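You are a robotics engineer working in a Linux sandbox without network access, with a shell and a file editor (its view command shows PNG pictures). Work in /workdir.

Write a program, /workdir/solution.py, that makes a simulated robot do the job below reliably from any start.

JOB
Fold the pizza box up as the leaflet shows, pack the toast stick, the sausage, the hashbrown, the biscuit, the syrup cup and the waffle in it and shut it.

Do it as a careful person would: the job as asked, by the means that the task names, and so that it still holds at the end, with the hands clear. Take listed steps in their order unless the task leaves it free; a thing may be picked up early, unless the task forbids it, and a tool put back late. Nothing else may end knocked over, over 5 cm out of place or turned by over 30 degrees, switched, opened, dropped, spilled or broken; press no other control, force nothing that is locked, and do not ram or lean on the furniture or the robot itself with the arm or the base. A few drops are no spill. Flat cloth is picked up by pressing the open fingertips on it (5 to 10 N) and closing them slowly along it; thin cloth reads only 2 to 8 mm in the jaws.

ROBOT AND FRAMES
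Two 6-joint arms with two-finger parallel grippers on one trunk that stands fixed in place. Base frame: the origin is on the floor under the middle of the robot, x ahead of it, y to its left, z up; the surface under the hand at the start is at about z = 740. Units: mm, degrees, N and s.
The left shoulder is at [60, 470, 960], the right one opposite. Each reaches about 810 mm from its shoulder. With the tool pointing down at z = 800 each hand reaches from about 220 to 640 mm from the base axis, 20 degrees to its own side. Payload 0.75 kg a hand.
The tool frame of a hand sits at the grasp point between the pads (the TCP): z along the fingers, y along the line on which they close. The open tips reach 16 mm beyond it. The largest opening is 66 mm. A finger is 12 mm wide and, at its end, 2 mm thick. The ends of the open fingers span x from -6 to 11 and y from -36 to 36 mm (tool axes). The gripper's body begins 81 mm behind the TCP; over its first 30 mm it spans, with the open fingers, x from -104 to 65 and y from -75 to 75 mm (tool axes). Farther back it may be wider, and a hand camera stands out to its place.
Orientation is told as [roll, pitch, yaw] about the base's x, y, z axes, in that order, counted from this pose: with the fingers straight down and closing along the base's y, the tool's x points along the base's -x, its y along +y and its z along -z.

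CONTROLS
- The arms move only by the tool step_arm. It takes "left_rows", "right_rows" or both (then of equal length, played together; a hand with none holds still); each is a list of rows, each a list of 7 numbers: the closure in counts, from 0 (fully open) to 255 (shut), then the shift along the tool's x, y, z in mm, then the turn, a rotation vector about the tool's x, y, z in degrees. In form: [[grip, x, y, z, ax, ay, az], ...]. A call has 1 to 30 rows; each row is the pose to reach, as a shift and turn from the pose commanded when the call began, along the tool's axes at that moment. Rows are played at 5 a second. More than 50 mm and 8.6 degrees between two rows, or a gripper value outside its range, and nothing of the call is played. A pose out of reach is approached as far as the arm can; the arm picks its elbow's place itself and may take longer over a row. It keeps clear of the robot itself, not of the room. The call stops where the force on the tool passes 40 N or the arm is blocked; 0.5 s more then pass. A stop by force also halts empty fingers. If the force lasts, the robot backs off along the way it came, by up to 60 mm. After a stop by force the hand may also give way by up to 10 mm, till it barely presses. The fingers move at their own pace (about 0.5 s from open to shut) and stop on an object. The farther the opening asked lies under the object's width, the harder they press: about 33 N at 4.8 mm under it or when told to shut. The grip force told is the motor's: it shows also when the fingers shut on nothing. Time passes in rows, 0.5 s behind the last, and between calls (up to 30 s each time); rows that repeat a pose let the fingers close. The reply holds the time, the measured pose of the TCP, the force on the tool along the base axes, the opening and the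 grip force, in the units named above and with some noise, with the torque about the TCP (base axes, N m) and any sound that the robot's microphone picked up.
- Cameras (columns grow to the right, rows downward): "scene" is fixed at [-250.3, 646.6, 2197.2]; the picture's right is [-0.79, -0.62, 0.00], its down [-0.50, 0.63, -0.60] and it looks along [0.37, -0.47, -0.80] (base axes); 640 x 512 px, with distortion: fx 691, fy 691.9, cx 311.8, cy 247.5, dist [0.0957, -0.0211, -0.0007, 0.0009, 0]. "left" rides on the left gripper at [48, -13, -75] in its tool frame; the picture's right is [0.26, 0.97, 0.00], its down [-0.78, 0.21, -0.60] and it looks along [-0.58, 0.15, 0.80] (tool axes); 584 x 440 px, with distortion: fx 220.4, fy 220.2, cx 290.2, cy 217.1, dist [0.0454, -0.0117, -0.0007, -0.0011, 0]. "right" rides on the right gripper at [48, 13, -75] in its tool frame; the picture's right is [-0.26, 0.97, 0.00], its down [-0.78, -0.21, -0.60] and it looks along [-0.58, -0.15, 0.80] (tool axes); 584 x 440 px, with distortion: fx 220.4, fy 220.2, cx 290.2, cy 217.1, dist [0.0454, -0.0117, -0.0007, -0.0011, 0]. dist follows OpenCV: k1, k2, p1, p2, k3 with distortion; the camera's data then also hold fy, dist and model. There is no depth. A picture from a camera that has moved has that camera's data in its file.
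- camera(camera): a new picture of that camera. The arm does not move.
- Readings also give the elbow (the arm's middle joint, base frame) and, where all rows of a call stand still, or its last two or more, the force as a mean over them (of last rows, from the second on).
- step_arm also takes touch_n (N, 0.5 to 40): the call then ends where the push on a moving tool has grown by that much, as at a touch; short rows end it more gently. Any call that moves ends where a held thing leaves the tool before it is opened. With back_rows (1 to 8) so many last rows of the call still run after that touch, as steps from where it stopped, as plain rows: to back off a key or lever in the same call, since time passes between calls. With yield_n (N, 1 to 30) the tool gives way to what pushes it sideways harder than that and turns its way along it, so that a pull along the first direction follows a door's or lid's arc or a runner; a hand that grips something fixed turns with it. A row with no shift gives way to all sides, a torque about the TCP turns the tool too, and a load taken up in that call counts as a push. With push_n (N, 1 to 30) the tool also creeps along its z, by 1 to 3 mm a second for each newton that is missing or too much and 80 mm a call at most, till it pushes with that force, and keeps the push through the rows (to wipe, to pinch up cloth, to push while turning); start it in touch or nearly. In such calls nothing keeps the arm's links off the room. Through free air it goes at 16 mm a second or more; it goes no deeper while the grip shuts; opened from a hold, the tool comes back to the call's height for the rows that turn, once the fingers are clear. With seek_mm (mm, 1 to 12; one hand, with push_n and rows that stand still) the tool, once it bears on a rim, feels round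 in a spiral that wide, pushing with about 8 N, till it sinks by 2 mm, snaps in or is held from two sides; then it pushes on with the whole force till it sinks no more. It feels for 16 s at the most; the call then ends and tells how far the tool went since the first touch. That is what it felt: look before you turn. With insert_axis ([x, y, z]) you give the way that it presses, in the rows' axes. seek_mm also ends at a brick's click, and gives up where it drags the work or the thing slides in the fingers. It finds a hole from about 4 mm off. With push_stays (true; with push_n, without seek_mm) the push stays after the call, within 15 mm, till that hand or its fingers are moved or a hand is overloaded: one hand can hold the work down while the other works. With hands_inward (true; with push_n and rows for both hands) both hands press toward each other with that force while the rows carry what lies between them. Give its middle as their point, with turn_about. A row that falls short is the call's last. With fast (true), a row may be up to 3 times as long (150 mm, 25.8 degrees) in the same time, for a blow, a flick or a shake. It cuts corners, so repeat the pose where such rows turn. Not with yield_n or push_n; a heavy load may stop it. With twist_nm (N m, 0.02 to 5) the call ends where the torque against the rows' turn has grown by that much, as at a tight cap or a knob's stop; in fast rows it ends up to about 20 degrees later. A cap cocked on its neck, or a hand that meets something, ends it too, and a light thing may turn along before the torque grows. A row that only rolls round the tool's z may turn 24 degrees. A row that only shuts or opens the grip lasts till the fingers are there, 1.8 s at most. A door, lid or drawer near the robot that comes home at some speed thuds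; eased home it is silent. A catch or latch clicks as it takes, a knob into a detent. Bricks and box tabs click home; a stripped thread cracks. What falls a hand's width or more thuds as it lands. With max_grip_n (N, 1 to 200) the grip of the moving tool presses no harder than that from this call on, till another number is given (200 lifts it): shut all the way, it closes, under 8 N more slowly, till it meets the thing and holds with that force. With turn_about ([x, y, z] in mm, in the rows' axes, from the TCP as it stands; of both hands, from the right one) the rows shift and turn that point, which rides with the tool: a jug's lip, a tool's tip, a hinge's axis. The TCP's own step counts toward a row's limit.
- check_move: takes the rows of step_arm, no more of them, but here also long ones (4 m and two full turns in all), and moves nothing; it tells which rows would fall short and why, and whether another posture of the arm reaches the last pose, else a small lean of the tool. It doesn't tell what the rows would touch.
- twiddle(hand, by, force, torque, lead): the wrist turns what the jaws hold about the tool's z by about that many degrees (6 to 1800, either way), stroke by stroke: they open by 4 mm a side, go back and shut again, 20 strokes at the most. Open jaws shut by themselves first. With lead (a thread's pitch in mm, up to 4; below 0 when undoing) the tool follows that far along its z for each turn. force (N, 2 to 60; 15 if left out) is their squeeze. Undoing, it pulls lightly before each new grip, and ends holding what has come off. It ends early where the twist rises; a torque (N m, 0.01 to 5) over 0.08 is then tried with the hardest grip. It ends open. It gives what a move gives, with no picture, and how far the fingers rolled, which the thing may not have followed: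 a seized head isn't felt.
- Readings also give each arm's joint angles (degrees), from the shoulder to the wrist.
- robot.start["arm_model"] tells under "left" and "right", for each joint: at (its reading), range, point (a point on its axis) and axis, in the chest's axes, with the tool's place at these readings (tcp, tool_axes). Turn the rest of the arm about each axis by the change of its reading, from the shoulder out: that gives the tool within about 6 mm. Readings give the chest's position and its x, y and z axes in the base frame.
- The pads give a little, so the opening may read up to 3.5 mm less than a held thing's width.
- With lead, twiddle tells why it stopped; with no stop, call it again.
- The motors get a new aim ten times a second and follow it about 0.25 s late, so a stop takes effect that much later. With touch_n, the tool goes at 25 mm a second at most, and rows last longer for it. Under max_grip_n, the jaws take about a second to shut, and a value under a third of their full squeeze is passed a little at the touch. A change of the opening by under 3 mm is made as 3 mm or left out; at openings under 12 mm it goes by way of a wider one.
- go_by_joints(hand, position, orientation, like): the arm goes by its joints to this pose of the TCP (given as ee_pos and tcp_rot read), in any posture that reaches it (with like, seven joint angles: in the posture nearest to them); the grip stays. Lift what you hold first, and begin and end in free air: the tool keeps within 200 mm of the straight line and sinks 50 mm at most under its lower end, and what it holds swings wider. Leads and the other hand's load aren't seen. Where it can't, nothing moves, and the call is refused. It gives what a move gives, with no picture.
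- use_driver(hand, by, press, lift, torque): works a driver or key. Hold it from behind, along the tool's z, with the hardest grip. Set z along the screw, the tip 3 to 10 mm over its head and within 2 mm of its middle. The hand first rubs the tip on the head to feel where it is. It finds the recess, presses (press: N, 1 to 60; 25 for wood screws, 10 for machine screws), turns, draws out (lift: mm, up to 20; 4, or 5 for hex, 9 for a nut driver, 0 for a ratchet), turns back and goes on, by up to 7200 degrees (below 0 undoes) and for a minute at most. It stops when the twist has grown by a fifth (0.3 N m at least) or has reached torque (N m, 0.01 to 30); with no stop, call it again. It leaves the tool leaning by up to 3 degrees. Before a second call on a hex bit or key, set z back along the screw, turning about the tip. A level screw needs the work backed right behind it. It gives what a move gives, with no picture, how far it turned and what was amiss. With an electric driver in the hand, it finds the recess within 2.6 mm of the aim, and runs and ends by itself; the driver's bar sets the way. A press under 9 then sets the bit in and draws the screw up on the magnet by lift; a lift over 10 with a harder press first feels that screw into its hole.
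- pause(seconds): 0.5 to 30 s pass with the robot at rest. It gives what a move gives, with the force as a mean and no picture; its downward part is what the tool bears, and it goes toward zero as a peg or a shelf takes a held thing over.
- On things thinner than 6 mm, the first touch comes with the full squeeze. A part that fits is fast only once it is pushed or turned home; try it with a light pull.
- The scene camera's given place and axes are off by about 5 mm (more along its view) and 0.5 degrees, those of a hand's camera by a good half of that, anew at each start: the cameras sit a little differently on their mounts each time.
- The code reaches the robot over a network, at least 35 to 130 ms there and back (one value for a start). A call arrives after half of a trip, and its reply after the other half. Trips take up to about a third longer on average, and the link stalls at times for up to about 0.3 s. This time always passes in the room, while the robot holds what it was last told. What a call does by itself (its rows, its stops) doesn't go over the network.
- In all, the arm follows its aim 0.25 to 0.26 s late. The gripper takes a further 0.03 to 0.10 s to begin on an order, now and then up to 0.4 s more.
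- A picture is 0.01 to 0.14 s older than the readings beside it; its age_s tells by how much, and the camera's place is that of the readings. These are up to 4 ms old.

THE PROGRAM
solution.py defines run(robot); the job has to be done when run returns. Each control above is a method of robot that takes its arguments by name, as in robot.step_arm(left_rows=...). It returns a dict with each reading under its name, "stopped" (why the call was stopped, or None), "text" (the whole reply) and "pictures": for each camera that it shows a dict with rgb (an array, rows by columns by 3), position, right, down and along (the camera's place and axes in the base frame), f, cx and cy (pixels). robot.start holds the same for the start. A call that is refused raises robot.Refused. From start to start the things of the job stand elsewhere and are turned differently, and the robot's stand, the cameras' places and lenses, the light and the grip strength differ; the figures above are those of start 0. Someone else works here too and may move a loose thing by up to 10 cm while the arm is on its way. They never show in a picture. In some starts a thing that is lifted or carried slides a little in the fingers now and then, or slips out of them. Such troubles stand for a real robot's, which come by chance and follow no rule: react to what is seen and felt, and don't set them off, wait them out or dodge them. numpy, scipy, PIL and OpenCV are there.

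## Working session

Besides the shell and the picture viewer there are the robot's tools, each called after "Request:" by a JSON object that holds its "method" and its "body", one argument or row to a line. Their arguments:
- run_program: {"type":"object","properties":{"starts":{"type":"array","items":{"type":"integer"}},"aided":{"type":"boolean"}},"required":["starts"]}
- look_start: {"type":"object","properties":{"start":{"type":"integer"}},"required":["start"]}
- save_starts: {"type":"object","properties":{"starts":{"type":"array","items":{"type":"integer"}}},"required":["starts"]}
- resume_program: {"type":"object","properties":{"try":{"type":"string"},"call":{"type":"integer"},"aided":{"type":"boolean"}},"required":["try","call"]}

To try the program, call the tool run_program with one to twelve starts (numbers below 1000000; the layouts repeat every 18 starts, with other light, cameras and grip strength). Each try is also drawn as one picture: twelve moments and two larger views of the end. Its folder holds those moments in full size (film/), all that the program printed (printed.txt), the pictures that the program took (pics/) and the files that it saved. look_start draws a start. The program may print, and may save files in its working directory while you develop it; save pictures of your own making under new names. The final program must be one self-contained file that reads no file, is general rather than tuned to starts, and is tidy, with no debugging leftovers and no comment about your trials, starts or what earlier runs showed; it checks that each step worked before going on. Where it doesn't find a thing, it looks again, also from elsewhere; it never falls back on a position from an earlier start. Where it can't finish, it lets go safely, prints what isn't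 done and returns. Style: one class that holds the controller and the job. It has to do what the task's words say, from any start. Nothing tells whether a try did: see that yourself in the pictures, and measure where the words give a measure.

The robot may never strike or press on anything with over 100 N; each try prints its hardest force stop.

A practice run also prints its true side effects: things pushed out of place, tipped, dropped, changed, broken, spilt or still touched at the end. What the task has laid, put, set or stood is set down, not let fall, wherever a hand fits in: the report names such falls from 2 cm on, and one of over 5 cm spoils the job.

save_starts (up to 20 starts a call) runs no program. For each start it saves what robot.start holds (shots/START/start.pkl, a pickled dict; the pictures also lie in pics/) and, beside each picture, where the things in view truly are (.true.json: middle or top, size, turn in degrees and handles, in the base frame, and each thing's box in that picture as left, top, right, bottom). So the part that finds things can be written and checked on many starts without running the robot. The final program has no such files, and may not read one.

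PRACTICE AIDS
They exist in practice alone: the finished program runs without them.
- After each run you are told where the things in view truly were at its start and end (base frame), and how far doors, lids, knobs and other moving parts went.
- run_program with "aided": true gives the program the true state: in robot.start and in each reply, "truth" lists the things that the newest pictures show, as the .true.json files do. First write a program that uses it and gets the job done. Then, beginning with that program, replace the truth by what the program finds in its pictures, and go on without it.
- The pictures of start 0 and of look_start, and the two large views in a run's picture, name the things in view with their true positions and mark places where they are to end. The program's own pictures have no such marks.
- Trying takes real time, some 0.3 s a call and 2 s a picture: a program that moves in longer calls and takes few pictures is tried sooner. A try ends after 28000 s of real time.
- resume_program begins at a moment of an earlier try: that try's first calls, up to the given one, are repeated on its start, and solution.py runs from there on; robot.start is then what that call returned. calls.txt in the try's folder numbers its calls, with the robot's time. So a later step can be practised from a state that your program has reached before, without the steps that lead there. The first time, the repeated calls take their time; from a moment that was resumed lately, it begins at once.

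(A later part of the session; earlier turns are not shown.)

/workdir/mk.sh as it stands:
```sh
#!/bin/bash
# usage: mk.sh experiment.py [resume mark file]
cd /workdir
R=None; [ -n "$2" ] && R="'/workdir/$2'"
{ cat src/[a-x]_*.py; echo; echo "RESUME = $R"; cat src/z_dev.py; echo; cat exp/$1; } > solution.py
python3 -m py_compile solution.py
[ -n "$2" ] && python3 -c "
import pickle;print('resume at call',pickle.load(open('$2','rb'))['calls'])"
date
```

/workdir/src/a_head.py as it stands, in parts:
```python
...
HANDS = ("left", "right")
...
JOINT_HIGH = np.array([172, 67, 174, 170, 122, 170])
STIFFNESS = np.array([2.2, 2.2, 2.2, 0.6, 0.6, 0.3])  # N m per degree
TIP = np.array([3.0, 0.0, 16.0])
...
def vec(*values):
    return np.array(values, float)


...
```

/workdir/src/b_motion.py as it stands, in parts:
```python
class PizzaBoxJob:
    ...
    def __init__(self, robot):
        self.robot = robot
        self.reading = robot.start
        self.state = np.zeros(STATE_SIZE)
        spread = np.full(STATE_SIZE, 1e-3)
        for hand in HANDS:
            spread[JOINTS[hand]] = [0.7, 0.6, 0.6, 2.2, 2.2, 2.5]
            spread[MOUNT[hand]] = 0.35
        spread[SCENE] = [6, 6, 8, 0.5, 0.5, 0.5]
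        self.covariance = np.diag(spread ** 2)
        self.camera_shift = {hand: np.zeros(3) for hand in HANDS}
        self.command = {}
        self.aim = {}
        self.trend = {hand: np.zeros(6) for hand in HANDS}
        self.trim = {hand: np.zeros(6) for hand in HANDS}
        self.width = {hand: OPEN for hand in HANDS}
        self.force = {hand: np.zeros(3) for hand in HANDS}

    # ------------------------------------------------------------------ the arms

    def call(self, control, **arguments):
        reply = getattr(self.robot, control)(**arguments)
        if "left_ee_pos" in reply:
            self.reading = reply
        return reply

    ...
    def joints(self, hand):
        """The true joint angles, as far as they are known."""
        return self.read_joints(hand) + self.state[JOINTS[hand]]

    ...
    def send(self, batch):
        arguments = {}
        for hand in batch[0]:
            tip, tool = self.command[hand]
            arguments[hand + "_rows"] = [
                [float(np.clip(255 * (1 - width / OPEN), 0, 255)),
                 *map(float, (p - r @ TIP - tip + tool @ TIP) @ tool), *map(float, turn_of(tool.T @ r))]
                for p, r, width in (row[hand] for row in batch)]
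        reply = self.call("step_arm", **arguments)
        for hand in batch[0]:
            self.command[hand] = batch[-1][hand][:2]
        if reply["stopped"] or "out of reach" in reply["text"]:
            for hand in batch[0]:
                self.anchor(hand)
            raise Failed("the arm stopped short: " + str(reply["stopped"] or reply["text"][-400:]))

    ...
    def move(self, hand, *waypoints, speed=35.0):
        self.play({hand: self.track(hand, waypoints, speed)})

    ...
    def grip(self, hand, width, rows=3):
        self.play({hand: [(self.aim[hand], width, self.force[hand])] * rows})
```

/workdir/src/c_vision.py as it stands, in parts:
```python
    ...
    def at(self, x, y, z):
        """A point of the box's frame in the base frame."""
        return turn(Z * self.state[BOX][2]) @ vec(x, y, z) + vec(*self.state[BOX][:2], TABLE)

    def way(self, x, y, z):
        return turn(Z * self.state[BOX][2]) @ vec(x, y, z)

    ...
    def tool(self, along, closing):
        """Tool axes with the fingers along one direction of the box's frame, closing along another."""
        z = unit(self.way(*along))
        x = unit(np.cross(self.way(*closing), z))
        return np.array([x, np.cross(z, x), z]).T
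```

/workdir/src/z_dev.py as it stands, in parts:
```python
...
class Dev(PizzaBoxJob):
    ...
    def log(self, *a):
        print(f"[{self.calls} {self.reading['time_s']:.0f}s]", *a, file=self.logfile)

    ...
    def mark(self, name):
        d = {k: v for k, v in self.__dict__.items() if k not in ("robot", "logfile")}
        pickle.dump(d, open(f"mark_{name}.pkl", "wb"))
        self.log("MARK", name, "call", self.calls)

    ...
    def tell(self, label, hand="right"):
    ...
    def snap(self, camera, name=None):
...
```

View /workdir/start0/pics/000_scene.png

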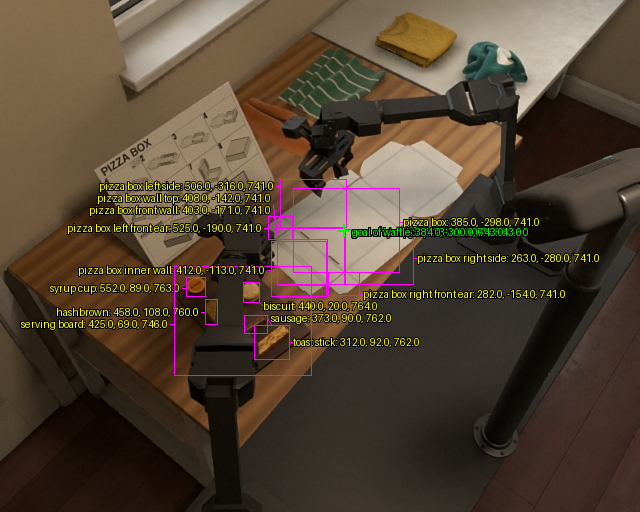

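View /workdir/runs/007_start5/ov_0031_right.png

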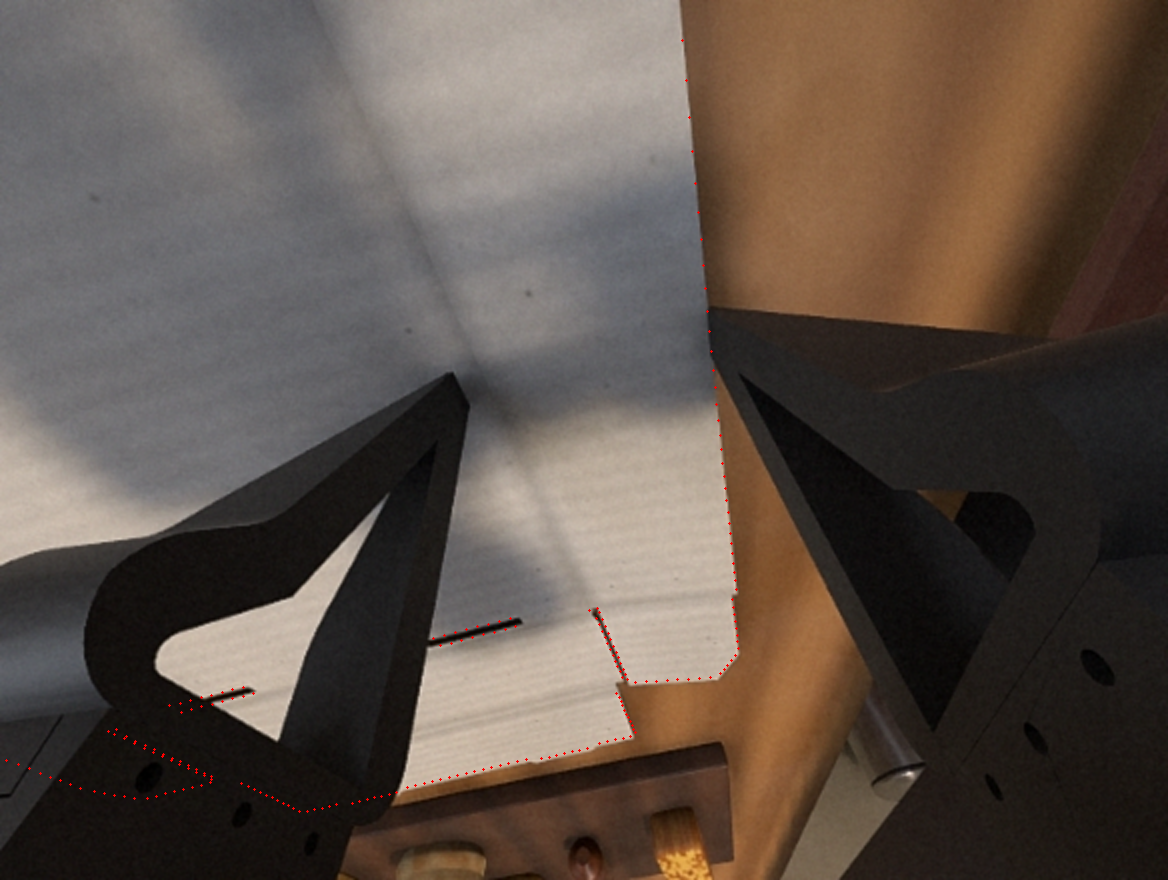

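View /workdir/runs/007_start5/film.png

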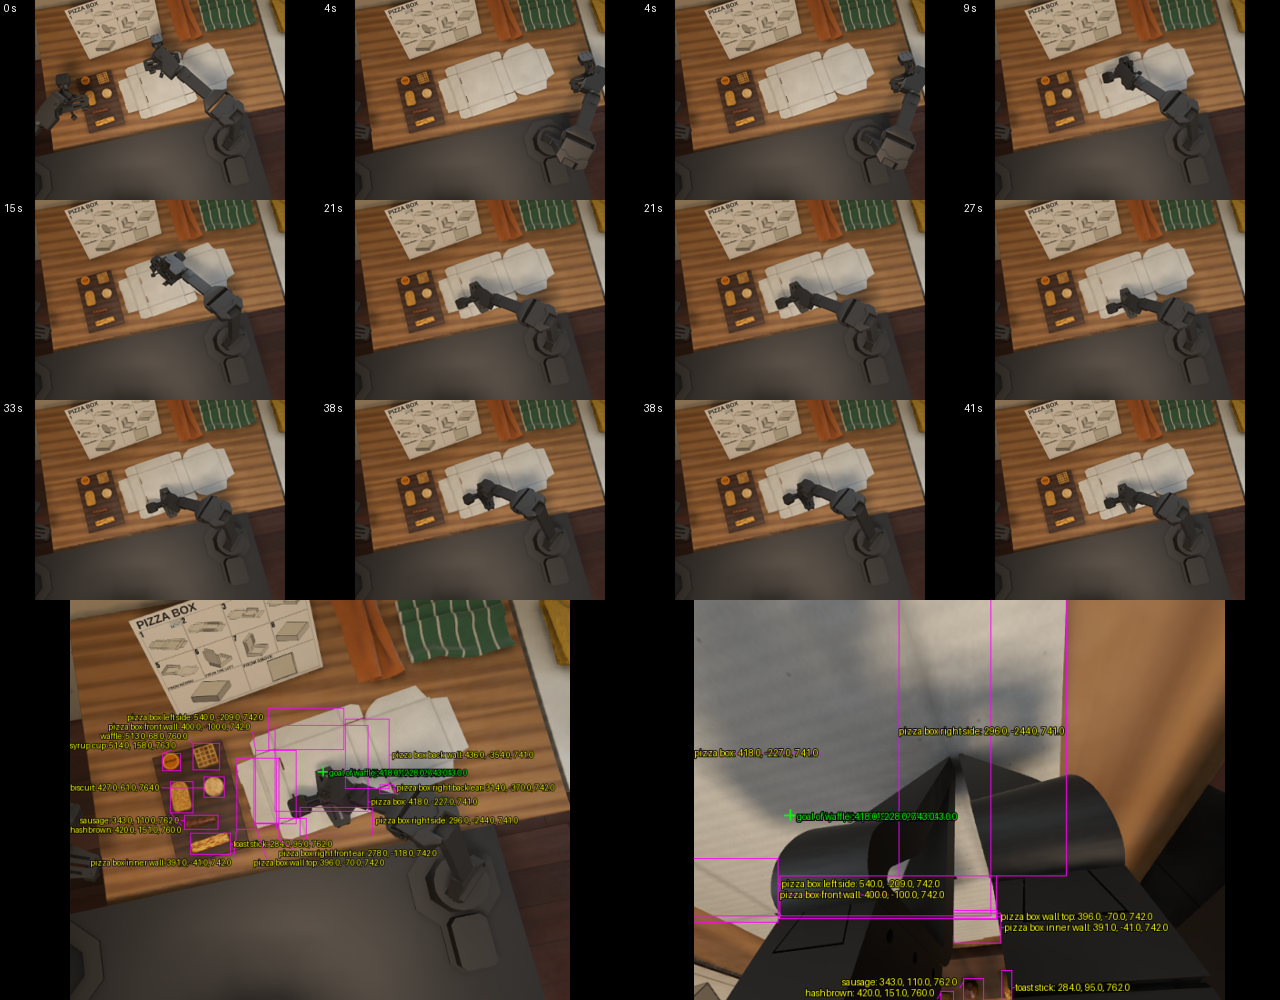

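```bash
cd /workdir && python3 - <<'E'
import re
s=open('src/a_head.py').read()
s=s.replace("STIFFNESS = np.array([2.2, 2.2, 2.2, 0.6, 0.6, 0.3])","STIFFNESS = np.array([7.0, 7.0, 7.0, 2.0, 2.0, 1.0])")
open('src/a_head.py','w').write(s)
s=open('src/b_motion.py').read()
s=s.replace("""        self.force = {hand: np.zeros(3) for hand in HANDS}

    # ---""","""        self.force = {hand: np.zeros(3) for hand in HANDS}
        self.squeeze = 200.0

    # ---""")
s=s.replace("""        reply = self.call("step_arm", **arguments)""","""        reply = self.call("step_arm", max_grip_n=self.squeeze, **arguments)""")
open('src/b_motion.py','w').write(s)
E
cat > exp/e2.py <<'E'
def experiment(j):
    h = "right"
    def pose(xa, za, lean, w, y=0):
        a = np.radians(lean)
        toward_b = vec(-np.cos(a), 0, np.sin(a))
        along = vec(-np.sin(a), 0, -np.cos(a))
        return j.at(*(vec(xa, y, za) + toward_b * w / 2)), j.tool(along, -X)
    j.move(h, (*pose(-88, 3, -3, 66), 66), speed=6); j.tell("touch")
    F = -Z * 8
    j.move(h, (*pose(-90, 3, -3, 62), 62, F), speed=6); j.tell("press")
    j.squeeze = 7.0
    j.move(h, *[(*pose(-91, 3, -3, 59), 0, F)] * 4, speed=6); j.tell("pinch")
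    for lean in (0, 4, 8, 12, 16, 22, 28, 34, 40):
        w = j.reading[h + "_width"]
        if w < 45: break
        try:
            j.move(h, (*pose(-91, 3, lean, w), 0, F), speed=3); j.tell(f"lean {lean}")
        except Failed as e:
            j.log(e); break
        if lean in (12, 28): j.snap(h)
    j.snap(h)
    j.mark("rolled")
    j.grip(h, 66); j.tell("open")
    j.move(h, (*pose(-70, 50, lean, 66), 66), speed=10); j.tell("away")
    j.snap("scene"); j.tell("after")
    j.call("pause", seconds=5); j.snap("scene"); j.tell("after 5 s")
E
./mk.sh e2.py runs/007_start5/mark_above.pkl
```

```text
resume at call 21
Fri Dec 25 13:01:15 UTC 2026
```

Request:
{"method": "resume_program", "body": {
  "try": "007_start5",
  "call": 21,
  "aided": true
}}

```text
start 5: the program ran to its end; ended at 41 s after 10 calls; force stops 0; side effects: none; picture: runs/008_start5/film.png
truly, at the start (base frame, mm): pizza box middle [422.0, -227.0, 741.0], turned -172.0 degrees; toast stick middle [284.0, 95.0, 762.0], turned -84.0 degrees; pizza box inside top [422.0, -229.0, 743.0], turned -172.0 degrees; sausage middle [343.0, 110.0, 762.0], turned -89.0 degrees; hashbrown middle [420.0, 151.0, 760.0], turned 2.0 degrees; biscuit middle [427.0, 61.0, 764.0], turned -86.0 degrees; syrup cup middle [514.0, 158.0, 763.0], turned -86.0 degrees; waffle middle [513.0, 68.0, 760.0], turned -83.0 degrees; pizza box left side middle [544.0, -211.0, 741.0], turned to 0.0 degrees (shut 90.0, open 0.0); pizza box back wall middle [438.0, -354.0, 741.0], turned to -0.0 degrees (shut 90.0, open 0.0); pizza box right side middle [299.0, -243.0, 741.0], turned to 0.0 degrees (shut 90.0, open 0.0); pizza box front wall middle [405.0, -100.0, 741.0], turned to -0.0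 degrees (shut 90.0, open 0.0); pizza box left back ear middle [560.0, -337.0, 741.0], turned to 0.0 degrees (shut 90.0, open 0.0); pizza box wall top middle [401.0, -70.0, 741.0], turned to -0.0 degrees (shut 90.0, open 0.0); pizza box left front ear middle [527.0, -85.0, 741.0], turned to -0.0 degrees (shut 90.0, open 0.0); pizza box right back ear middle [316.0, -370.0, 741.0], turned to 0.0 degrees (shut 90.0, open 0.0)
truly, at the end (base frame, mm): pizza box middle [428.0, -227.0, 741.0], turned -173.0 degrees; toast stick middle [284.0, 95.0, 762.0], turned -84.0 degrees; pizza box inside top [428.0, -229.0, 743.0], turned -173.0 degrees; sausage middle [343.0, 110.0, 762.0], turned -89.0 degrees; hashbrown middle [420.0, 151.0, 760.0], turned 2.0 degrees; biscuit middle [427.0, 61.0, 764.0], turned -86.0 degrees; syrup cup middle [514.0, 158.0, 763.0], turned -86.0 degrees; waffle middle [513.0, 68.0, 760.0], turned -83.0 degrees; pizza box right side middle [306.0, -241.0, 742.0], turned to 0.0 degrees (shut 90.0, open 0.0); pizza box right front ear middle [291.0, -115.0, 742.0], turned to 0.1 degrees (shut 90.0, open 0.0); pizza box right back ear middle [321.0, -368.0, 742.0], turned to 0.0 degrees (shut 90.0, open 0.0); pizza box front wall middle [413.0, -99.0, 742.0], turned to 0.0 degrees (shut 90.0, open 0.0); pizza box back wall middle [443.0, -354.0, 741.0], turned to -0.0 degrees (shut 90.0, open 0.0); pizza box wall top middle [409.0, -70.0, 742.0], turned to -0.0 degrees (shut 90.0, open 0.0); pizza box inner wall middle [406.0, -41.0, 742.0], turned to -0.0 degrees (shut 90.0, open 0.0); pizza box left side middle [550.0, -212.0, 741.0], turned to -0.0 degrees (shut 90.0, open 0.0)
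truly, parts that move: pizza box left side turns from 90 (shut) to 0 (open) degrees: 0 at the start, 0 to 0 on the way, -0 at the end; pizza box back wall turns from 90 (shut) to 0 (open) degrees: -0 at the start, -0 to -0 on the way, -0 at the end; pizza box right side turns from 90 (shut) to 0 (open) degrees: 0 at the start, 0 to 0 on the way, 0 at the end; pizza box front wall turns from 90 (shut) to 0 (open) degrees: -0 at the start, -0 to -0 on the way, 0 at the end; pizza box left back ear turns from 90 (shut) to 0 (open) degrees: 0 at the start, 0 to 0 on the way, 0 at the end; pizza box wall top turns from 90 (shut) to 0 (open) degrees: -0 at the start, -0 to -0 on the way, -0 at the end; pizza box left front ear turns from 90 (shut) to 0 (open) degrees: -0 at the start, -0 to -0 on the way, -0 at the end; pizza box right back ear turns from 90 (shut) to 0 (open) degrees: 0 at the start, 0 to 0 on the way, 0 at the end
```

```bash
cd /workdir; cut -c1-260 runs/008_start5/log.txt; cat runs/008_start5/calls.txt | tail -12
```

```text
[22 28s] touch tip [-122.5   -1.     1.9] err [-1.6 -1.   0.6] w 66.0 gf 0.2 F [-1.4 -0.3  6. ] box ([422.0, -227.0, 741.0], -172.0, 0) 
[23 29s] press tip [-124.4   -0.9    1.5] err [-3.4 -0.9  0.1] w 62.6 gf 1.1 F [-2.4 -1.1 17.9] box ([422.0, -227.0, 741.0], -172.0, 0) 
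[24 31s] pinch tip [-125.3   -0.9    1.5] err [-4.8 -0.9  0. ] w 60.2 gf 5.5 F [-9.  -4.  18.7] box ([421.0, -227.0, 741.0], -172.0, 0) 
[25 32s] lean 0 tip [-119.9   -0.3    3.4] err [ 1.2 -0.3  0.4] w 43.9 gf 0.1 F [-0.9  0.2  1.2] box ([422.0, -227.0, 741.0], -173.0, 0) 
[26 32s] MARK rolled call 26
[27 34s] open tip [-120.     0.1    3.3] err [1.1 0.1 0.3] w 65.6 gf 0.0 F [-2.6 -1.1  5.7] box ([428.0, -227.0, 741.0], -173.0, 0) 
[28 36s] away tip [-100.8   -0.9   52.6] err [ 2.1 -0.9  0.3] w 66.0 gf 0.1 F [ 0.8 -1.  -2.8] box ([428.0, -227.0, 741.0], -173.0, 0) 
[29 36s] after tip [-100.8   -0.9   52.6] err [ 2.1 -0.9  0.3] w 66.0 gf 0.1 F [ 0.8 -1.  -2.8] box ([428.0, -227.0, 741.0], -173.0, 0) 
[31 41s] after 5 s tip [-99.9  -0.1  54. ] err [ 3.  -0.1  1.7] w 66.0 gf 0.1 F [ 0.8 -0.4 -1.9] box ([428.0, -227.0, 741.0], -173.0, 0) 
[31 41s] MARK end call 31
20 26.0 s camera
21 27.1 s step_arm
22 28.0 s step_arm
23 29.3 s step_arm
24 30.7 s step_arm
25 32.2 s step_arm
26 32.3 s camera
27 33.8 s step_arm
28 35.6 s step_arm
29 35.7 s camera
30 41.3 s pause
31 41.4 s camera
```

```bash
cd /workdir && cat > exp/e2.py <<'E'
def experiment(j):
    h = "right"
    def pose(xa, za, lean, w, y=0):
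        a = np.radians(lean)
        toward_b = vec(-np.cos(a), 0, np.sin(a))
        along = vec(-np.sin(a), 0, -np.cos(a))
        return j.at(*(vec(xa, y, za) + toward_b * w / 2)), j.tool(along, -X)
    j.move(h, (*pose(-87, 3, -3, 66), 66), speed=6); j.tell("touch")
    F = -Z * 18
    j.move(h, (*pose(-88, 3, -3, 62), 62, F * .7), speed=6); j.tell("press")
    j.squeeze = 6.0
    j.move(h, *[(*pose(-89, 3, -3, 60), 0, F * .7)] * 4, speed=6); j.tell("pinch")
    for lean in (-1, 2, 5, 8, 12, 16, 22, 28, 34, 40):
        w = j.reading[h + "_width"]
        if w < 50: break
        try:
            j.move(h, (*pose(-90, 3, lean, w), 0, F), speed=3); j.tell(f"lean {lean}")
        except Failed as e:
            j.log(e); break
        j.log(j.trend[h], j.aim[h] - j.joints(h))
        if lean in (12, 28): j.snap(h)
    j.snap(h)
    j.mark("rolled")
    j.grip(h, 66); j.tell("open")
    j.move(h, (*pose(-70, 50, lean, 66), 66), speed=10); j.tell("away")
    j.snap(h); j.tell("after")
E
./mk.sh e2.py runs/007_start5/mark_above.pkl
```

```text
resume at call 21
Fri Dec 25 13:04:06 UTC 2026
```

Request:
{"method": "resume_program", "body": {
  "try": "007_start5",
  "call": 21,
  "aided": true
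}}

```text
start 5: the program ran to its end; ended at 54 s after 19 calls; force stops 0; side effects: none; picture: runs/009_start5/film.png
truly, at the start (base frame, mm): pizza box middle [422.0, -227.0, 741.0], turned -172.0 degrees; toast stick middle [284.0, 95.0, 762.0], turned -84.0 degrees; pizza box inside top [422.0, -229.0, 743.0], turned -172.0 degrees; sausage middle [343.0, 110.0, 762.0], turned -89.0 degrees; hashbrown middle [420.0, 151.0, 760.0], turned 2.0 degrees; biscuit middle [427.0, 61.0, 764.0], turned -86.0 degrees; syrup cup middle [514.0, 158.0, 763.0], turned -86.0 degrees; waffle middle [513.0, 68.0, 760.0], turned -83.0 degrees; pizza box left side middle [544.0, -211.0, 741.0], turned to 0.0 degrees (shut 90.0, open 0.0); pizza box back wall middle [438.0, -354.0, 741.0], turned to -0.0 degrees (shut 90.0, open 0.0); pizza box right side middle [299.0, -243.0, 741.0], turned to 0.0 degrees (shut 90.0, open 0.0); pizza box front wall middle [405.0, -100.0, 741.0], turned to -0.0 degrees (shut 90.0, open 0.0); pizza box left back ear middle [560.0, -337.0, 741.0], turned to 0.0 degrees (shut 90.0, open 0.0); pizza box wall top middle [401.0, -70.0, 741.0], turned to -0.0 degrees (shut 90.0, open 0.0); pizza box left front ear middle [527.0, -85.0, 741.0], turned to -0.0 degrees (shut 90.0, open 0.0); pizza box right back ear middle [316.0, -370.0, 741.0], turned to 0.0 degrees (shut 90.0, open 0.0)
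truly, at the end (base frame, mm): pizza box middle [426.0, -226.0, 741.0], turned -173.0 degrees; toast stick middle [284.0, 95.0, 762.0], turned -84.0 degrees; pizza box inside top [427.0, -228.0, 743.0], turned -173.0 degrees; sausage middle [343.0, 110.0, 762.0], turned -89.0 degrees; hashbrown middle [420.0, 151.0, 760.0], turned 2.0 degrees; biscuit middle [427.0, 61.0, 764.0], turned -86.0 degrees; syrup cup middle [514.0, 158.0, 763.0], turned -86.0 degrees; waffle middle [513.0, 68.0, 760.0], turned -83.0 degrees; pizza box right side middle [305.0, -241.0, 750.0], turned to 18.2 degrees (shut 90.0, open 0.0); pizza box right front ear middle [289.0, -115.0, 750.0], turned to -0.0 degrees (shut 90.0, open 0.0); pizza box right back ear middle [322.0, -368.0, 750.0], turned to 0.0 degrees (shut 90.0, open 0.0); pizza box front wall middle [410.0, -99.0, 742.0], turned to 0.0 degrees (shut 90.0, open 0.0); pizza box back wall middle [443.0, -353.0, 741.0], turned to 0.0 degrees (shut 90.0, open 0.0); pizza box wall top middle [406.0, -69.0, 742.0], turned to -0.0 degrees (shut 90.0, open 0.0); pizza box inner wall middle [403.0, -40.0, 742.0], turned to -0.0 degrees (shut 90.0, open 0.0); pizza box left side middle [548.0, -210.0, 741.0], turned to -0.0 degrees (shut 90.0, open 0.0)
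truly, parts that move: pizza box left side turns from 90 (shut) to 0 (open) degrees: 0 at the start, 0 to 0 on the way, -0 at the end; pizza box back wall turns from 90 (shut) to 0 (open) degrees: -0 at the start, -0 to 0.1 on the way, 0 at the end; pizza box right side turns from 90 (shut) to 0 (open) degrees: 0 at the start, 0 to 46.4 on the way, 18.2 at the end; pizza box front wall turns from 90 (shut) to 0 (open) degrees: -0 at the start, -0 to -0 on the way, 0 at the end; pizza box left back ear turns from 90 (shut) to 0 (open) degrees: 0 at the start, 0 to 0 on the way, 0 at the end; pizza box wall top turns from 90 (shut) to 0 (open) degrees: -0 at the start, -0 to -0 on the way, -0 at the end; pizza box left front ear turns from 90 (shut) to 0 (open) degrees: -0 at the start, -0 to -0 on the way, -0 at the end; pizza box right back ear turns from 90 (shut) to 0 (open) degrees: 0 at the start, 0 to 0 on the way, 0 at the end
```

```bash
cd /workdir && cat > lg.sh <<'E'
#!/bin/bash
cd /workdir; d=$(ls -d runs/* | tail -1); echo $d; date; cut -c1-${1:-250} $d/log.txt
E
chmod +x lg.sh; ./lg.sh
```

```text
runs/009_start5
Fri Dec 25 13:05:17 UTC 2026
[22 28s] touch tip [-118.5    1.     2.2] err [1.4 1.  0.9] w 66.0 gf 0.2 F [-1.8 -0.9  3.4] box ([422.0, -227.0, 741.0], -172.0, 0) 
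[23 29s] press tip [-118.9    1.1    1.8] err [0.1 1.1 0.4] w 62.4 gf 1.0 F [-4.4 -1.1 12. ] box ([422.0, -227.0, 741.0], -172.0, 0) 
[24 36s] pinch tip [-121.     1.1    1.5] err [-2.   1.1  0. ] w 58.1 gf 5.3 F [-7.3 -1.6 15.8] box ([421.0, -227.0, 741.0], -172.0, 0) 
[25 36s] lean -1 tip [-120.7    1.2    2.4] err [-1.7  1.2 -0.1] w 57.5 gf 3.5 F [-4.7 -2.2 13.4] box ([421.0, -227.0, 741.0], -172.0, 0) near=2
[25 36s] [-1.  1. -1.  1.  1. -1.] [-0.4 -0.1  0.2  0.1 -0.5 -0.2]
[26 38s] lean 2 tip [-120.6    1.2    4.2] err [-1.9  1.2  0.2] w 57.3 gf 6.6 F [-5.5 -2.2 14.5] box ([421.0, -227.0, 741.0], -172.0, 0) near=5
[26 38s] [-1.  1. -1.  1.  1. -1.] [-0.2  0.   0.  -0.3 -0.3  0.2]
[27 38s] lean 5 tip [-120.4    1.2    5.5] err [-1.8  1.2  0. ] w 57.1 gf 7.3 F [-7.2 -3.4 17.7] box ([421.0, -227.0, 741.0], -172.0, 0) near=8
[27 38s] [-1.  1. -1.  1.  1. -1.] [-0.4  0.  -0.   0.1 -0.1 -0.2]
[28 39s] lean 8 tip [-120.    1.    7.] err [-1.8  1.  -0. ] w 57.0 gf 6.7 F [-7.  -2.9 15.8] box ([421.0, -227.0, 741.0], -172.0, 0) near=12
[28 39s] [-1.  1. -1.  1.  1. -1.] [-0.4  0.  -0.   0.2 -0.1 -0.2]
[29 40s] lean 12 tip [-119.5    0.9    8.9] err [-1.6  0.9 -0. ] w 56.8 gf 6.2 F [-6.5 -3.2 17.4] box ([421.0, -227.0, 741.0], -172.0, 0) near=16
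[29 40s] [-1.  1. -1.  1.  1. -1.] [-0.3  0.1 -0.1  0.1  0.  -0.2]
[31 41s] lean 16 tip [-119.1    0.8   10.7] err [-1.8  0.8 -0.1] w 56.6 gf 5.3 F [-5.6 -2.6 16.2] box ([421.0, -227.0, 741.0], -172.0, 0) near=20
[31 41s] [-1.  1. -1.  1.  1. -1.] [-0.4  0.2 -0.4  0.2  0.4 -0.2]
[32 42s] lean 22 tip [-117.6    0.8   13.6] err [-1.4  0.8  0. ] w 56.3 gf 3.8 F [-8.1 -2.6 20. ] box ([421.0, -227.0, 741.0], -172.0, 0) near=27
[32 42s] [-1.  1. -1.  1.  1. -1.] [-0.4  0.1 -0.1  0.2  0.  -0.2]
[33 44s] lean 28 tip [-116.     0.8   16.6] err [-1.1  0.8  0.4] w 55.4 gf 6.8 F [-6.3 -3.  15.5] box ([421.0, -227.0, 741.0], -172.0, 0) near=33
[33 44s] [-1.  1. -1.  1.  1. -1.] [-0.3  0.2 -0.2  0.2  0.1 -0.1]
[35 44s] lean 34 tip [-114.1    0.9   19. ] err [-1.1  0.9  0.5] w 55.1 gf 5.4 F [-6.9 -2.5 17.4] box ([421.0, -227.0, 741.0], -172.0, 0) near=40
[35 44s] [-1.  1. -1.  1.  1. -1.] [-0.3  0.2 -0.2  0.1  0.1  0. ]
[36 45s] lean 40 tip [-112.     0.7   21.1] err [-0.9  0.7  0.4] w 54.4 gf 4.0 F [-8.  -3.9 19.8] box ([421.0, -227.0, 741.0], -172.0, 0) near=46
[36 45s] [-1.  1. -1.  1.  1. -1.] [-0.2  0.2 -0.2  0.   0.1  0.2]
[37 45s] MARK rolled call 37
[38 51s] open tip [-113.5    1.2   23.5] err [-2.3  1.2  2.8] w 61.9 gf 0.1 F [-9.9 -3.1 23.1] box ([422.0, -226.0, 741.0], -172.0, 0) near=18
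[39 53s] away tip [-91.2  -0.9  72.1] err [ 4.  -0.9  0.9] w 66.0 gf 0.1 F [ 0.8  0.3 -2.9] box ([426.0, -226.0, 741.0], -173.0, 0) near=18
[40 53s] after tip [-91.2  -0.9  72.1] err [ 4.  -0.9  0.9] w 66.0 gf 0.1 F [ 0.8  0.3 -2.9] box ([426.0, -226.0, 741.0], -173.0, 0) near=18
[40 53s] MARK end call 40
```

```bash
cd /workdir && cat > exp/e3.py <<'E'
def experiment(j):
    h = "right"
    def pose(xa, za, lean, w, y=0):
        a = np.radians(lean)
        toward_b = vec(-np.cos(a), 0, np.sin(a))
        along = vec(-np.sin(a), 0, -np.cos(a))
        return j.at(*(vec(xa, y, za) + toward_b * w / 2)), j.tool(along, -X)
    W = lambda: j.reading[h + "_width"]
    F = -Z * 16
    xa = -90
    j.move(h, (*pose(-88, 3, -3, 66), 66), (*pose(-88, 3, -3, 62), 62, F * .8), speed=6); j.tell("press")
    for k, top in enumerate((40, 40, 40)):
        j.squeeze = 6.0
        w = (58, 54, 46)[k]
        j.move(h, (*pose(xa, 3, -3, w), 0, F), speed=60); j.tell("pinch")
        w = W()
        j.move(h, *[(*pose(xa, 3, l, w - 3 * l / 40), 0, F) for l in np.linspace(0, top, 11)], speed=6); j.tell("rolled")
        j.snap(h); j.tell("rolled")
        w = W() + 4
        j.move(h, (*pose(xa, 3, top, w), w, F), speed=60); j.tell("eased")
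        j.move(h, *[(*pose(xa, 3, l, w), w, F) for l in np.linspace(top, -3, 7)], speed=10); j.tell("back")
        j.mark(f"r{k}")
    j.squeeze = 12.0
    for w in (35, 25, 15, 8):
        j.move(h, (*pose(xa, 3, -3, w), w, F), speed=2); j.tell(f"close {w}")
    j.snap(h); j.tell("closed")
    for l in (10, 20, 30):
        j.move(h, (*pose(xa, 3, l, 8), 8, F), speed=2); j.tell(f"over {l}")
    j.move(h, (*pose(xa, 3, 0, 8), 8, F), speed=2); j.tell("upright")
    j.move(h, (*pose(xa, 3, 0, 20), 20, F), speed=2); j.tell("open")
    j.move(h, (*pose(xa, 80, 0, 20), 20), speed=15); j.tell("away")
    j.snap(h); j.tell("after")
E
./mk.sh e3.py runs/007_start5/mark_above.pkl
```

```text
resume at call 21
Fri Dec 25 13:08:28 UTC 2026
```

Request:
{"method": "resume_program", "body": {
  "try": "007_start5",
  "call": 21,
  "aided": true
}}

```text
start 5: the program ran to its end; ended at 66 s after 28 calls; force stops 0; side effects: none; picture: runs/010_start5/film.png
truly, at the start (base frame, mm): pizza box middle [422.0, -227.0, 741.0], turned -172.0 degrees; toast stick middle [284.0, 95.0, 762.0], turned -84.0 degrees; pizza box inside top [422.0, -229.0, 743.0], turned -172.0 degrees; sausage middle [343.0, 110.0, 762.0], turned -89.0 degrees; hashbrown middle [420.0, 151.0, 760.0], turned 2.0 degrees; biscuit middle [427.0, 61.0, 764.0], turned -86.0 degrees; syrup cup middle [514.0, 158.0, 763.0], turned -86.0 degrees; waffle middle [513.0, 68.0, 760.0], turned -83.0 degrees; pizza box left side middle [544.0, -211.0, 741.0], turned to 0.0 degrees (shut 90.0, open 0.0); pizza box back wall middle [438.0, -354.0, 741.0], turned to -0.0 degrees (shut 90.0, open 0.0); pizza box right side middle [299.0, -243.0, 741.0], turned to 0.0 degrees (shut 90.0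, open 0.0); pizza box front wall middle [405.0, -100.0, 741.0], turned to -0.0 degrees (shut 90.0, open 0.0); pizza box left back ear middle [560.0, -337.0, 741.0], turned to 0.0 degrees (shut 90.0, open 0.0); pizza box wall top middle [401.0, -70.0, 741.0], turned to -0.0 degrees (shut 90.0, open 0.0); pizza box left front ear middle [527.0, -85.0, 741.0], turned to -0.0 degrees (shut 90.0, open 0.0); pizza box right back ear middle [316.0, -370.0, 741.0], turned to 0.0 degrees (shut 90.0, open 0.0)
truly, at the end (base frame, mm): pizza box middle [446.0, -217.0, 742.0], turned -170.0 degrees; toast stick middle [284.0, 95.0, 762.0], turned -84.0 degrees; pizza box inside top [446.0, -219.0, 743.0], turned -170.0 degrees; sausage middle [343.0, 110.0, 762.0], turned -89.0 degrees; hashbrown middle [420.0, 151.0, 760.0], turned 2.0 degrees; biscuit middle [427.0, 61.0, 764.0], turned -86.0 degrees; syrup cup middle [514.0, 158.0, 763.0], turned -86.0 degrees; waffle middle [513.0, 68.0, 760.0], turned -83.0 degrees; pizza box right side middle [325.0, -239.0, 741.0], turned to -0.0 degrees (shut 90.0, open 0.0); pizza box right front ear middle [302.0, -113.0, 742.0], turned to 0.3 degrees (shut 90.0, open 0.0); pizza box right back ear middle [347.0, -364.0, 742.0], turned to 0.7 degrees (shut 90.0, open 0.0); pizza box front wall middle [423.0, -91.0, 742.0], turned to 0.0 degrees (shut 90.0, open 0.0); pizza box back wall middle [468.0, -343.0, 742.0], turned to -0.0 degrees (shut 90.0, open 0.0); pizza box wall top middle [418.0, -61.0, 742.0], turned to -0.0 degrees (shut 90.0, open 0.0); pizza box inner wall middle [413.0, -32.0, 742.0], turned to -0.0 degrees (shut 90.0, open 0.0); pizza box left side middle [567.0, -195.0, 742.0], turned to 0.0 degrees (shut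 90.0, open 0.0)
truly, parts that move: pizza box left side turns from 90 (shut) to 0 (open) degrees: 0 at the start, 0 to 0 on the way, 0 at the end; pizza box back wall turns from 90 (shut) to 0 (open) degrees: -0 at the start, -0 to -0 on the way, -0 at the end; pizza box right side turns from 90 (shut) to 0 (open) degrees: 0 at the start, -0.1 to 0.1 on the way, -0 at the end; pizza box front wall turns from 90 (shut) to 0 (open) degrees: -0 at the start, -0 to 0.1 on the way, 0 at the end; pizza box left back ear turns from 90 (shut) to 0 (open) degrees: 0 at the start, 0 to 0 on the way, 0 at the end; pizza box wall top turns from 90 (shut) to 0 (open) degrees: -0 at the start, -0 to -0 on the way, -0 at the end; pizza box left front ear turns from 90 (shut) to 0 (open) degrees: -0 at the start, -0 to -0 on the way, -0 at the end; pizza box right back ear turns from 90 (shut) to 0 (open) degrees: 0 at the start, 0 to 0.7 on the way, 0.7 at the end
```

```bash
cd /workdir && ./lg.sh
```

```text
runs/010_start5
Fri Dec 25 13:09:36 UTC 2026
[22 29s] press tip [-121.3   -0.2    1.6] err [-2.3 -0.2  0.2] w 62.7 gf 1.2 F [-5.9 -1.7 15.6] box ([422.0, -227.0, 741.0], -172.0, 0) 
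[23 30s] pinch tip [-121.7   -0.2    1.5] err [-2.8 -0.2  0. ] w 61.5 gf 4.6 F [-7.3 -2.3 18.8] box ([421.0, -227.0, 741.0], -172.0, 0) 
[24 33s] rolled tip [-109.8   -2.3   16. ] err [ 2.6 -2.3 -5.8] w 21.2 gf 0.1 F [-1.9 -1.1 -0.1] box ([418.0, -227.0, 741.0], -172.0, 0) 
[25 33s] rolled tip [-109.8   -2.3   16. ] err [ 2.6 -2.3 -5.8] w 21.2 gf 0.1 F [-1.9 -1.1 -0.1] box ([418.0, -227.0, 741.0], -172.0, 0) 
[26 34s] eased tip [-102.6   -0.5   11.1] err [-2.9 -0.5 -0. ] w 22.4 gf 0.0 F [-8.8 -3.3 15.4] box ([420.0, -226.0, 741.0], -172.0, 0) 
[27 36s] back tip [-104.7    0.6    3.5] err [-2.1  0.6  1.2] w 25.8 gf 1.3 F [-1.8  1.9 11.7] box ([422.0, -226.0, 741.0], -172.0, 0) 
[27 36s] MARK r0 call 27
[28 37s] pinch tip [-116.2   -1.1    3.4] err [ 0.8 -1.1  1.8] w 8.7 gf 0.4 F [-0.2  1.6  9.7] box ([419.0, -227.0, 741.0], -172.0, 0) 
[29 41s] rolled tip [-95.2   2.7   3.2] err [-3.   2.7 -1.6] w 0.0 gf 19.3 F [-7.2 -0.9 10.1] box ([444.0, -221.0, 741.0], -173.0, 0) 
[30 41s] rolled tip [-95.2   2.7   3.2] err [-3.   2.7 -1.6] w 0.0 gf 19.3 F [-7.2 -0.9 10.1] box ([444.0, -221.0, 741.0], -173.0, 0) 
[31 42s] eased tip [-95.4   2.8   4.2] err [-3.9  2.8 -0.1] w 1.5 gf 0.0 F [-7.3 -1.4 14.5] box ([445.0, -221.0, 741.0], -173.0, 0) 
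[32 44s] back tip [-95.3   3.    3.2] err [-3.3  3.   0.3] w 4.2 gf 0.6 F [0.2 3.6 6.4] box ([447.0, -221.0, 741.0], -173.0, 0) 
[32 44s] MARK r1 call 32
[33 46s] pinch tip [-110.3   -2.7    3.1] err [ 2.7 -2.7  1.3] w 0.0 gf 13.0 F [4.5 2.9 5. ] box ([437.0, -225.0, 741.0], -172.0, 0) 
[34 49s] rolled tip [-93.2   2.2   3. ] err [-4.4  2.2  1. ] w 0.0 gf 12.8 F [-10.4  -3.8  18.6] box ([453.0, -217.0, 741.0], -171.0, 0) 
[35 49s] rolled tip [-93.2   2.2   3. ] err [-4.4  2.2  1. ] w 0.0 gf 12.8 F [-10.4  -3.8  18.6] box ([453.0, -217.0, 741.0], -171.0, 0) 
[36 50s] eased tip [-92.8   2.7   4.4] err [-1.2  2.7  0.1] w 2.0 gf 0.2 F [-0.2  1.4  8.8] box ([455.0, -216.0, 741.0], -172.0, 0) 
[37 52s] back tip [-94.1   3.1   2.9] err [-2.1  3.1  0. ] w 4.2 gf 0.9 F [0.5 3.4 7.8] box ([455.0, -216.0, 741.0], -171.0, 0) 
[37 52s] MARK r2 call 37
[38 55s] close 35 tip [-102.3   -2.8    4.1] err [ 5.2 -2.8  2. ] w 34.5 gf 0.1 F [5.2 2.5 6.3] box ([434.0, -221.0, 742.0], -170.0, 0) 
[39 56s] close 25 tip [-105.4   -2.9    3.4] err [-2.9 -2.9  1. ] w 26.5 gf 3.6 F [-9.3 -5.6 25.2] box ([434.0, -221.0, 741.0], -170.0, 0) 
[40 57s] close 15 tip [-103.9   -0.2    3. ] err [-6.4 -0.2  0.4] w 16.8 gf 4.9 F [-12.2  -4.9  26.7] box ([440.0, -218.0, 741.0], -170.0, 0) 
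[41 58s] close 8 tip [-100.6    1.7    2.9] err [-6.6  1.7  0.1] w 9.9 gf 4.1 F [-11.   -4.2  21.5] box ([447.0, -215.0, 741.0], -170.0, 0) 
[42 58s] closed tip [-100.6    1.7    2.9] err [-6.6  1.7  0.1] w 9.9 gf 4.1 F [-11.   -4.2  21.5] box ([447.0, -215.0, 741.0], -170.0, 0) 
[43 59s] over 10 tip [-98.8   1.8   3.6] err [-4.8  1.8 -0.1] w 6.6 gf 0.0 F [-7.3 -2.7 15.1] box ([447.0, -215.0, 741.0], -170.0, 0) 
[44 60s] over 20 tip [-97.9   1.5   4.3] err [-4.2  1.5 -0.1] w 6.1 gf 0.0 F [-8.  -3.2 16.7] box ([447.0, -215.0, 741.0], -170.0, 0) 
[45 61s] over 30 tip [-97.5   1.4   4.9] err [-4.1  1.4 -0.1] w 6.0 gf 0.1 F [-8.1 -2.  13.9] box ([447.0, -215.0, 741.0], -170.0, 0) 
[46 63s] upright tip [-97.6   1.9   3. ] err [-3.6  1.9 -0. ] w 7.7 gf 0.1 F [-2.1  2.6  9. ] box ([449.0, -215.0, 741.0], -170.0, 0) 
[47 64s] open tip [-97.4   0.6   3. ] err [2.6 0.6 0. ] w 19.0 gf 0.1 F [4.3 3.7 5.2] box ([447.0, -216.0, 741.0], -170.0, 0) 
[48 66s] away tip [-97.9  -1.2  81.7] err [ 2.1 -1.2  1.7] w 19.6 gf 0.0 F [ 0.3 -0.1 -2.7] box ([446.0, -217.0, 742.0], -170.0, 0) 
[49 66s] after tip [-97.9  -1.2  81.7] err [ 2.1 -1.2  1.7] w 19.6 gf 0.0 F [ 0.3 -0.1 -2.7] box ([446.0, -217.0, 742.0], -170.0, 0) 
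[49 66s] MARK end call 49
```

```bash
cd /workdir && cat > exp/e3.py <<'E'
class Crease:
    def __init__(s, j, h, hinge, out, sign):
        s.j, s.h, s.o, s.u, s.sign = j, h, j.at(*hinge, 0), j.way(*out, 0), sign
    def pose(s, a, za, lean, w):
        """A's tip a mm outward of the hinge and za high; lean raises B"""
        l = np.radians(lean)
        b = s.u * np.cos(l) + Z * np.sin(l)
        z = s.u * np.sin(l) - Z * np.cos(l)
        y = b * s.sign
        return s.o + s.u * a + Z * za + b * w / 2, np.array([np.cross(y, z), y, z]).T
    def a_now(s):
        p, r = s.j.pose(s.h)
        a = p - r[:, 1] * s.sign * s.j.reading[s.h + "_width"] / 2 - s.o
        return a @ s.u, a[2]


def experiment(j):
    h = "right"
    c = Crease(j, h, (-96.5, 0), (-1, 0), 1)
    W = lambda: j.reading[h + "_width"]
    F = -Z * 16
    L = 53.2
    w = L + 7.5
    j.move(h, (*c.pose(L + 4 - w, 12, -4.5, w), w), (*c.pose(L + 4 - w, 4.7, -4.5, w), w, -Z * 4), speed=6); j.tell("down")
    j.move(h, (*c.pose(L - 4 - w, 4.7, -4.5, w), w, -Z * 4), speed=3); j.tell("pushed")
    a = c.a_now()[0]
    j.log("a", c.a_now())
    c.o = c.o + c.u * (a + 7.5)
    a = -7.5
    for k, top in enumerate((40, 40, 40)):
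        j.squeeze = 8.0
        w = W()
        j.move(h, (*c.pose(a, 3, -2.5, w - 1), w, F), speed=60); j.tell("press")
        j.move(h, (*c.pose(a, 3, -2.5, w - 1), 0, F), speed=60); j.tell("pinch")
        w = W()
        j.move(h, *[(*c.pose(a, 3, l, w - 1 - 3 * l / 40), 0, F) for l in (-2, -1.5, -1, 0, 2, 5, 10, 15, 20, 25, 30, 35, 40)], speed=6); j.tell("rolled")
        j.snap(h); j.tell("rolled"); j.log("a", c.a_now())
        if W() < w - 10: break
        w = W() + 4
        j.move(h, (*c.pose(a, 3, top, w), w, F), speed=60); j.tell("eased")
        j.move(h, *[(*c.pose(a, 3, l, w), w, F) for l in np.linspace(top, -3, 7)], speed=10); j.tell("back"); j.log("a", c.a_now())
        j.mark(f"r{k}")
        if k == 1: break
    j.squeeze = 12.0
    for w in (45, 35, 25, 15, 8):
        j.move(h, (*c.pose(a, 3, -3, w), w, F), speed=2); j.tell(f"close {w}")
    j.snap(h); j.tell("closed")
    for l in (10, 20, 30):
        j.move(h, (*c.pose(a, 3, l, 8), 8, F), speed=2); j.tell(f"over {l}")
    j.move(h, (*c.pose(a, 3, 0, 8), 8, F), speed=2); j.tell("upright")
    j.move(h, (*c.pose(a, 3, 0, 20), 20, F), speed=2); j.tell("open")
    j.move(h, (*c.pose(a, 80, 0, 20), 20), speed=15); j.tell("away")
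    j.snap(h); j.tell("after")
E
./mk.sh e3.py runs/007_start5/mark_above.pkl
```

```text
resume at call 21
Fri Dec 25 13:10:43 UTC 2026
```

Request:
{"method": "resume_program", "body": {
  "try": "007_start5",
  "call": 21,
  "aided": true
}}

```text
start 5: the program ran to its end; ended at 65 s after 25 calls; force stops 0; side effects: go box is still touched; go box right side is still touched; picture: runs/011_start5/film.png
truly, at the start (base frame, mm): pizza box middle [422.0, -227.0, 741.0], turned -172.0 degrees; toast stick middle [284.0, 95.0, 762.0], turned -84.0 degrees; pizza box inside top [422.0, -229.0, 743.0], turned -172.0 degrees; sausage middle [343.0, 110.0, 762.0], turned -89.0 degrees; hashbrown middle [420.0, 151.0, 760.0], turned 2.0 degrees; biscuit middle [427.0, 61.0, 764.0], turned -86.0 degrees; syrup cup middle [514.0, 158.0, 763.0], turned -86.0 degrees; waffle middle [513.0, 68.0, 760.0], turned -83.0 degrees; pizza box left side middle [544.0, -211.0, 741.0], turned to 0.0 degrees (shut 90.0, open 0.0); pizza box back wall middle [438.0, -354.0, 741.0], turned to -0.0 degrees (shut 90.0, open 0.0); pizza box right side middle [299.0, -243.0, 741.0], turned to 0.0 degrees (shut 90.0, open 0.0); pizza box front wall middle [405.0, -100.0, 741.0], turned to -0.0 degrees (shut 90.0, open 0.0); pizza box left back ear middle [560.0, -337.0, 741.0], turned to 0.0 degrees (shut 90.0, open 0.0); pizza box wall top middle [401.0, -70.0, 741.0], turned to -0.0 degrees (shut 90.0, open 0.0); pizza box left front ear middle [527.0, -85.0, 741.0], turned to -0.0 degrees (shut 90.0, open 0.0); pizza box right back ear middle [316.0, -370.0, 741.0], turned to 0.0 degrees (shut 90.0, open 0.0)
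truly, at the end (base frame, mm): pizza box middle [425.0, -227.0, 741.0], turned -173.0 degrees; toast stick middle [284.0, 95.0, 762.0], turned -84.0 degrees; pizza box inside top [425.0, -229.0, 743.0], turned -173.0 degrees; sausage middle [343.0, 110.0, 762.0], turned -89.0 degrees; hashbrown middle [420.0, 151.0, 760.0], turned 2.0 degrees; biscuit middle [427.0, 61.0, 764.0], turned -86.0 degrees; syrup cup middle [514.0, 158.0, 763.0], turned -86.0 degrees; waffle middle [513.0, 68.0, 760.0], turned -83.0 degrees; pizza box right side middle [324.0, -240.0, 768.0], turned to 79.2 degrees (shut 90.0, open 0.0); pizza box right front ear middle [308.0, -113.0, 768.0], turned to -0.0 degrees (shut 90.0, open 0.0); pizza box right back ear middle [341.0, -366.0, 768.0], turned to 0.0 degrees (shut 90.0, open 0.0); pizza box front wall middle [409.0, -100.0, 742.0], turned to 0.2 degrees (shut 90.0, open 0.0); pizza box back wall middle [441.0, -354.0, 741.0], turned to 0.0 degrees (shut 90.0, open 0.0); pizza box wall top middle [405.0, -70.0, 742.0], turned to -0.0 degrees (shut 90.0, open 0.0); pizza box inner wall middle [401.0, -41.0, 742.0], turned to -0.0 degrees (shut 90.0, open 0.0); pizza box left side middle [547.0, -211.0, 742.0], turned to 0.1 degrees (shut 90.0, open 0.0)
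truly, parts that move: pizza box left side turns from 90 (shut) to 0 (open) degrees: 0 at the start, 0 to 0.1 on the way, 0.1 at the end; pizza box back wall turns from 90 (shut) to 0 (open) degrees: -0 at the start, -0 to 0.1 on the way, 0 at the end; pizza box right side turns from 90 (shut) to 0 (open) degrees: 0 at the start, 0 to 103.5 on the way, 79.2 at the end; pizza box front wall turns from 90 (shut) to 0 (open) degrees: -0 at the start, -0 to 0.3 on the way, 0.2 at the end; pizza box left back ear turns from 90 (shut) to 0 (open) degrees: 0 at the start, 0 to 0 on the way, 0 at the end; pizza box wall top turns from 90 (shut) to 0 (open) degrees: -0 at the start, -0 to -0 on the way, -0 at the end; pizza box left front ear turns from 90 (shut) to 0 (open) degrees: -0 at the start, -0 to -0 on the way, -0 at the end; pizza box right back ear turns from 90 (shut) to 0 (open) degrees: 0 at the start, 0 to 0 on the way, 0 at the end
F), speed=2); j.tell("upright")
    ~~~~~~^^^^^^^^^^^^^^^^^^^^^^^^^^^^^^^^^^^^^^^^^
  File "solution.py", line 337, in move
    self.play({hand: self.track(hand, waypoints, speed)})
    ~~~~~~~~~^^^^^^^^^^^^^^^^^^^^^^^^^^^^^^^^^^^^^^^^^^^^
  File "solution.py", line 296, in play
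    self.send(batch)
    ~~~~~~~~~^^^^^^^
  File "solution.py", line 312, in send
    raise Failed("the arm stopped short: " + str(reply["stopped"] or reply["text"][-400:]))
<run_path>.Failed: the arm stopped short: stopped in row 4 (right hand): the held thing left the tool; the commanded pose is now the measured one
```

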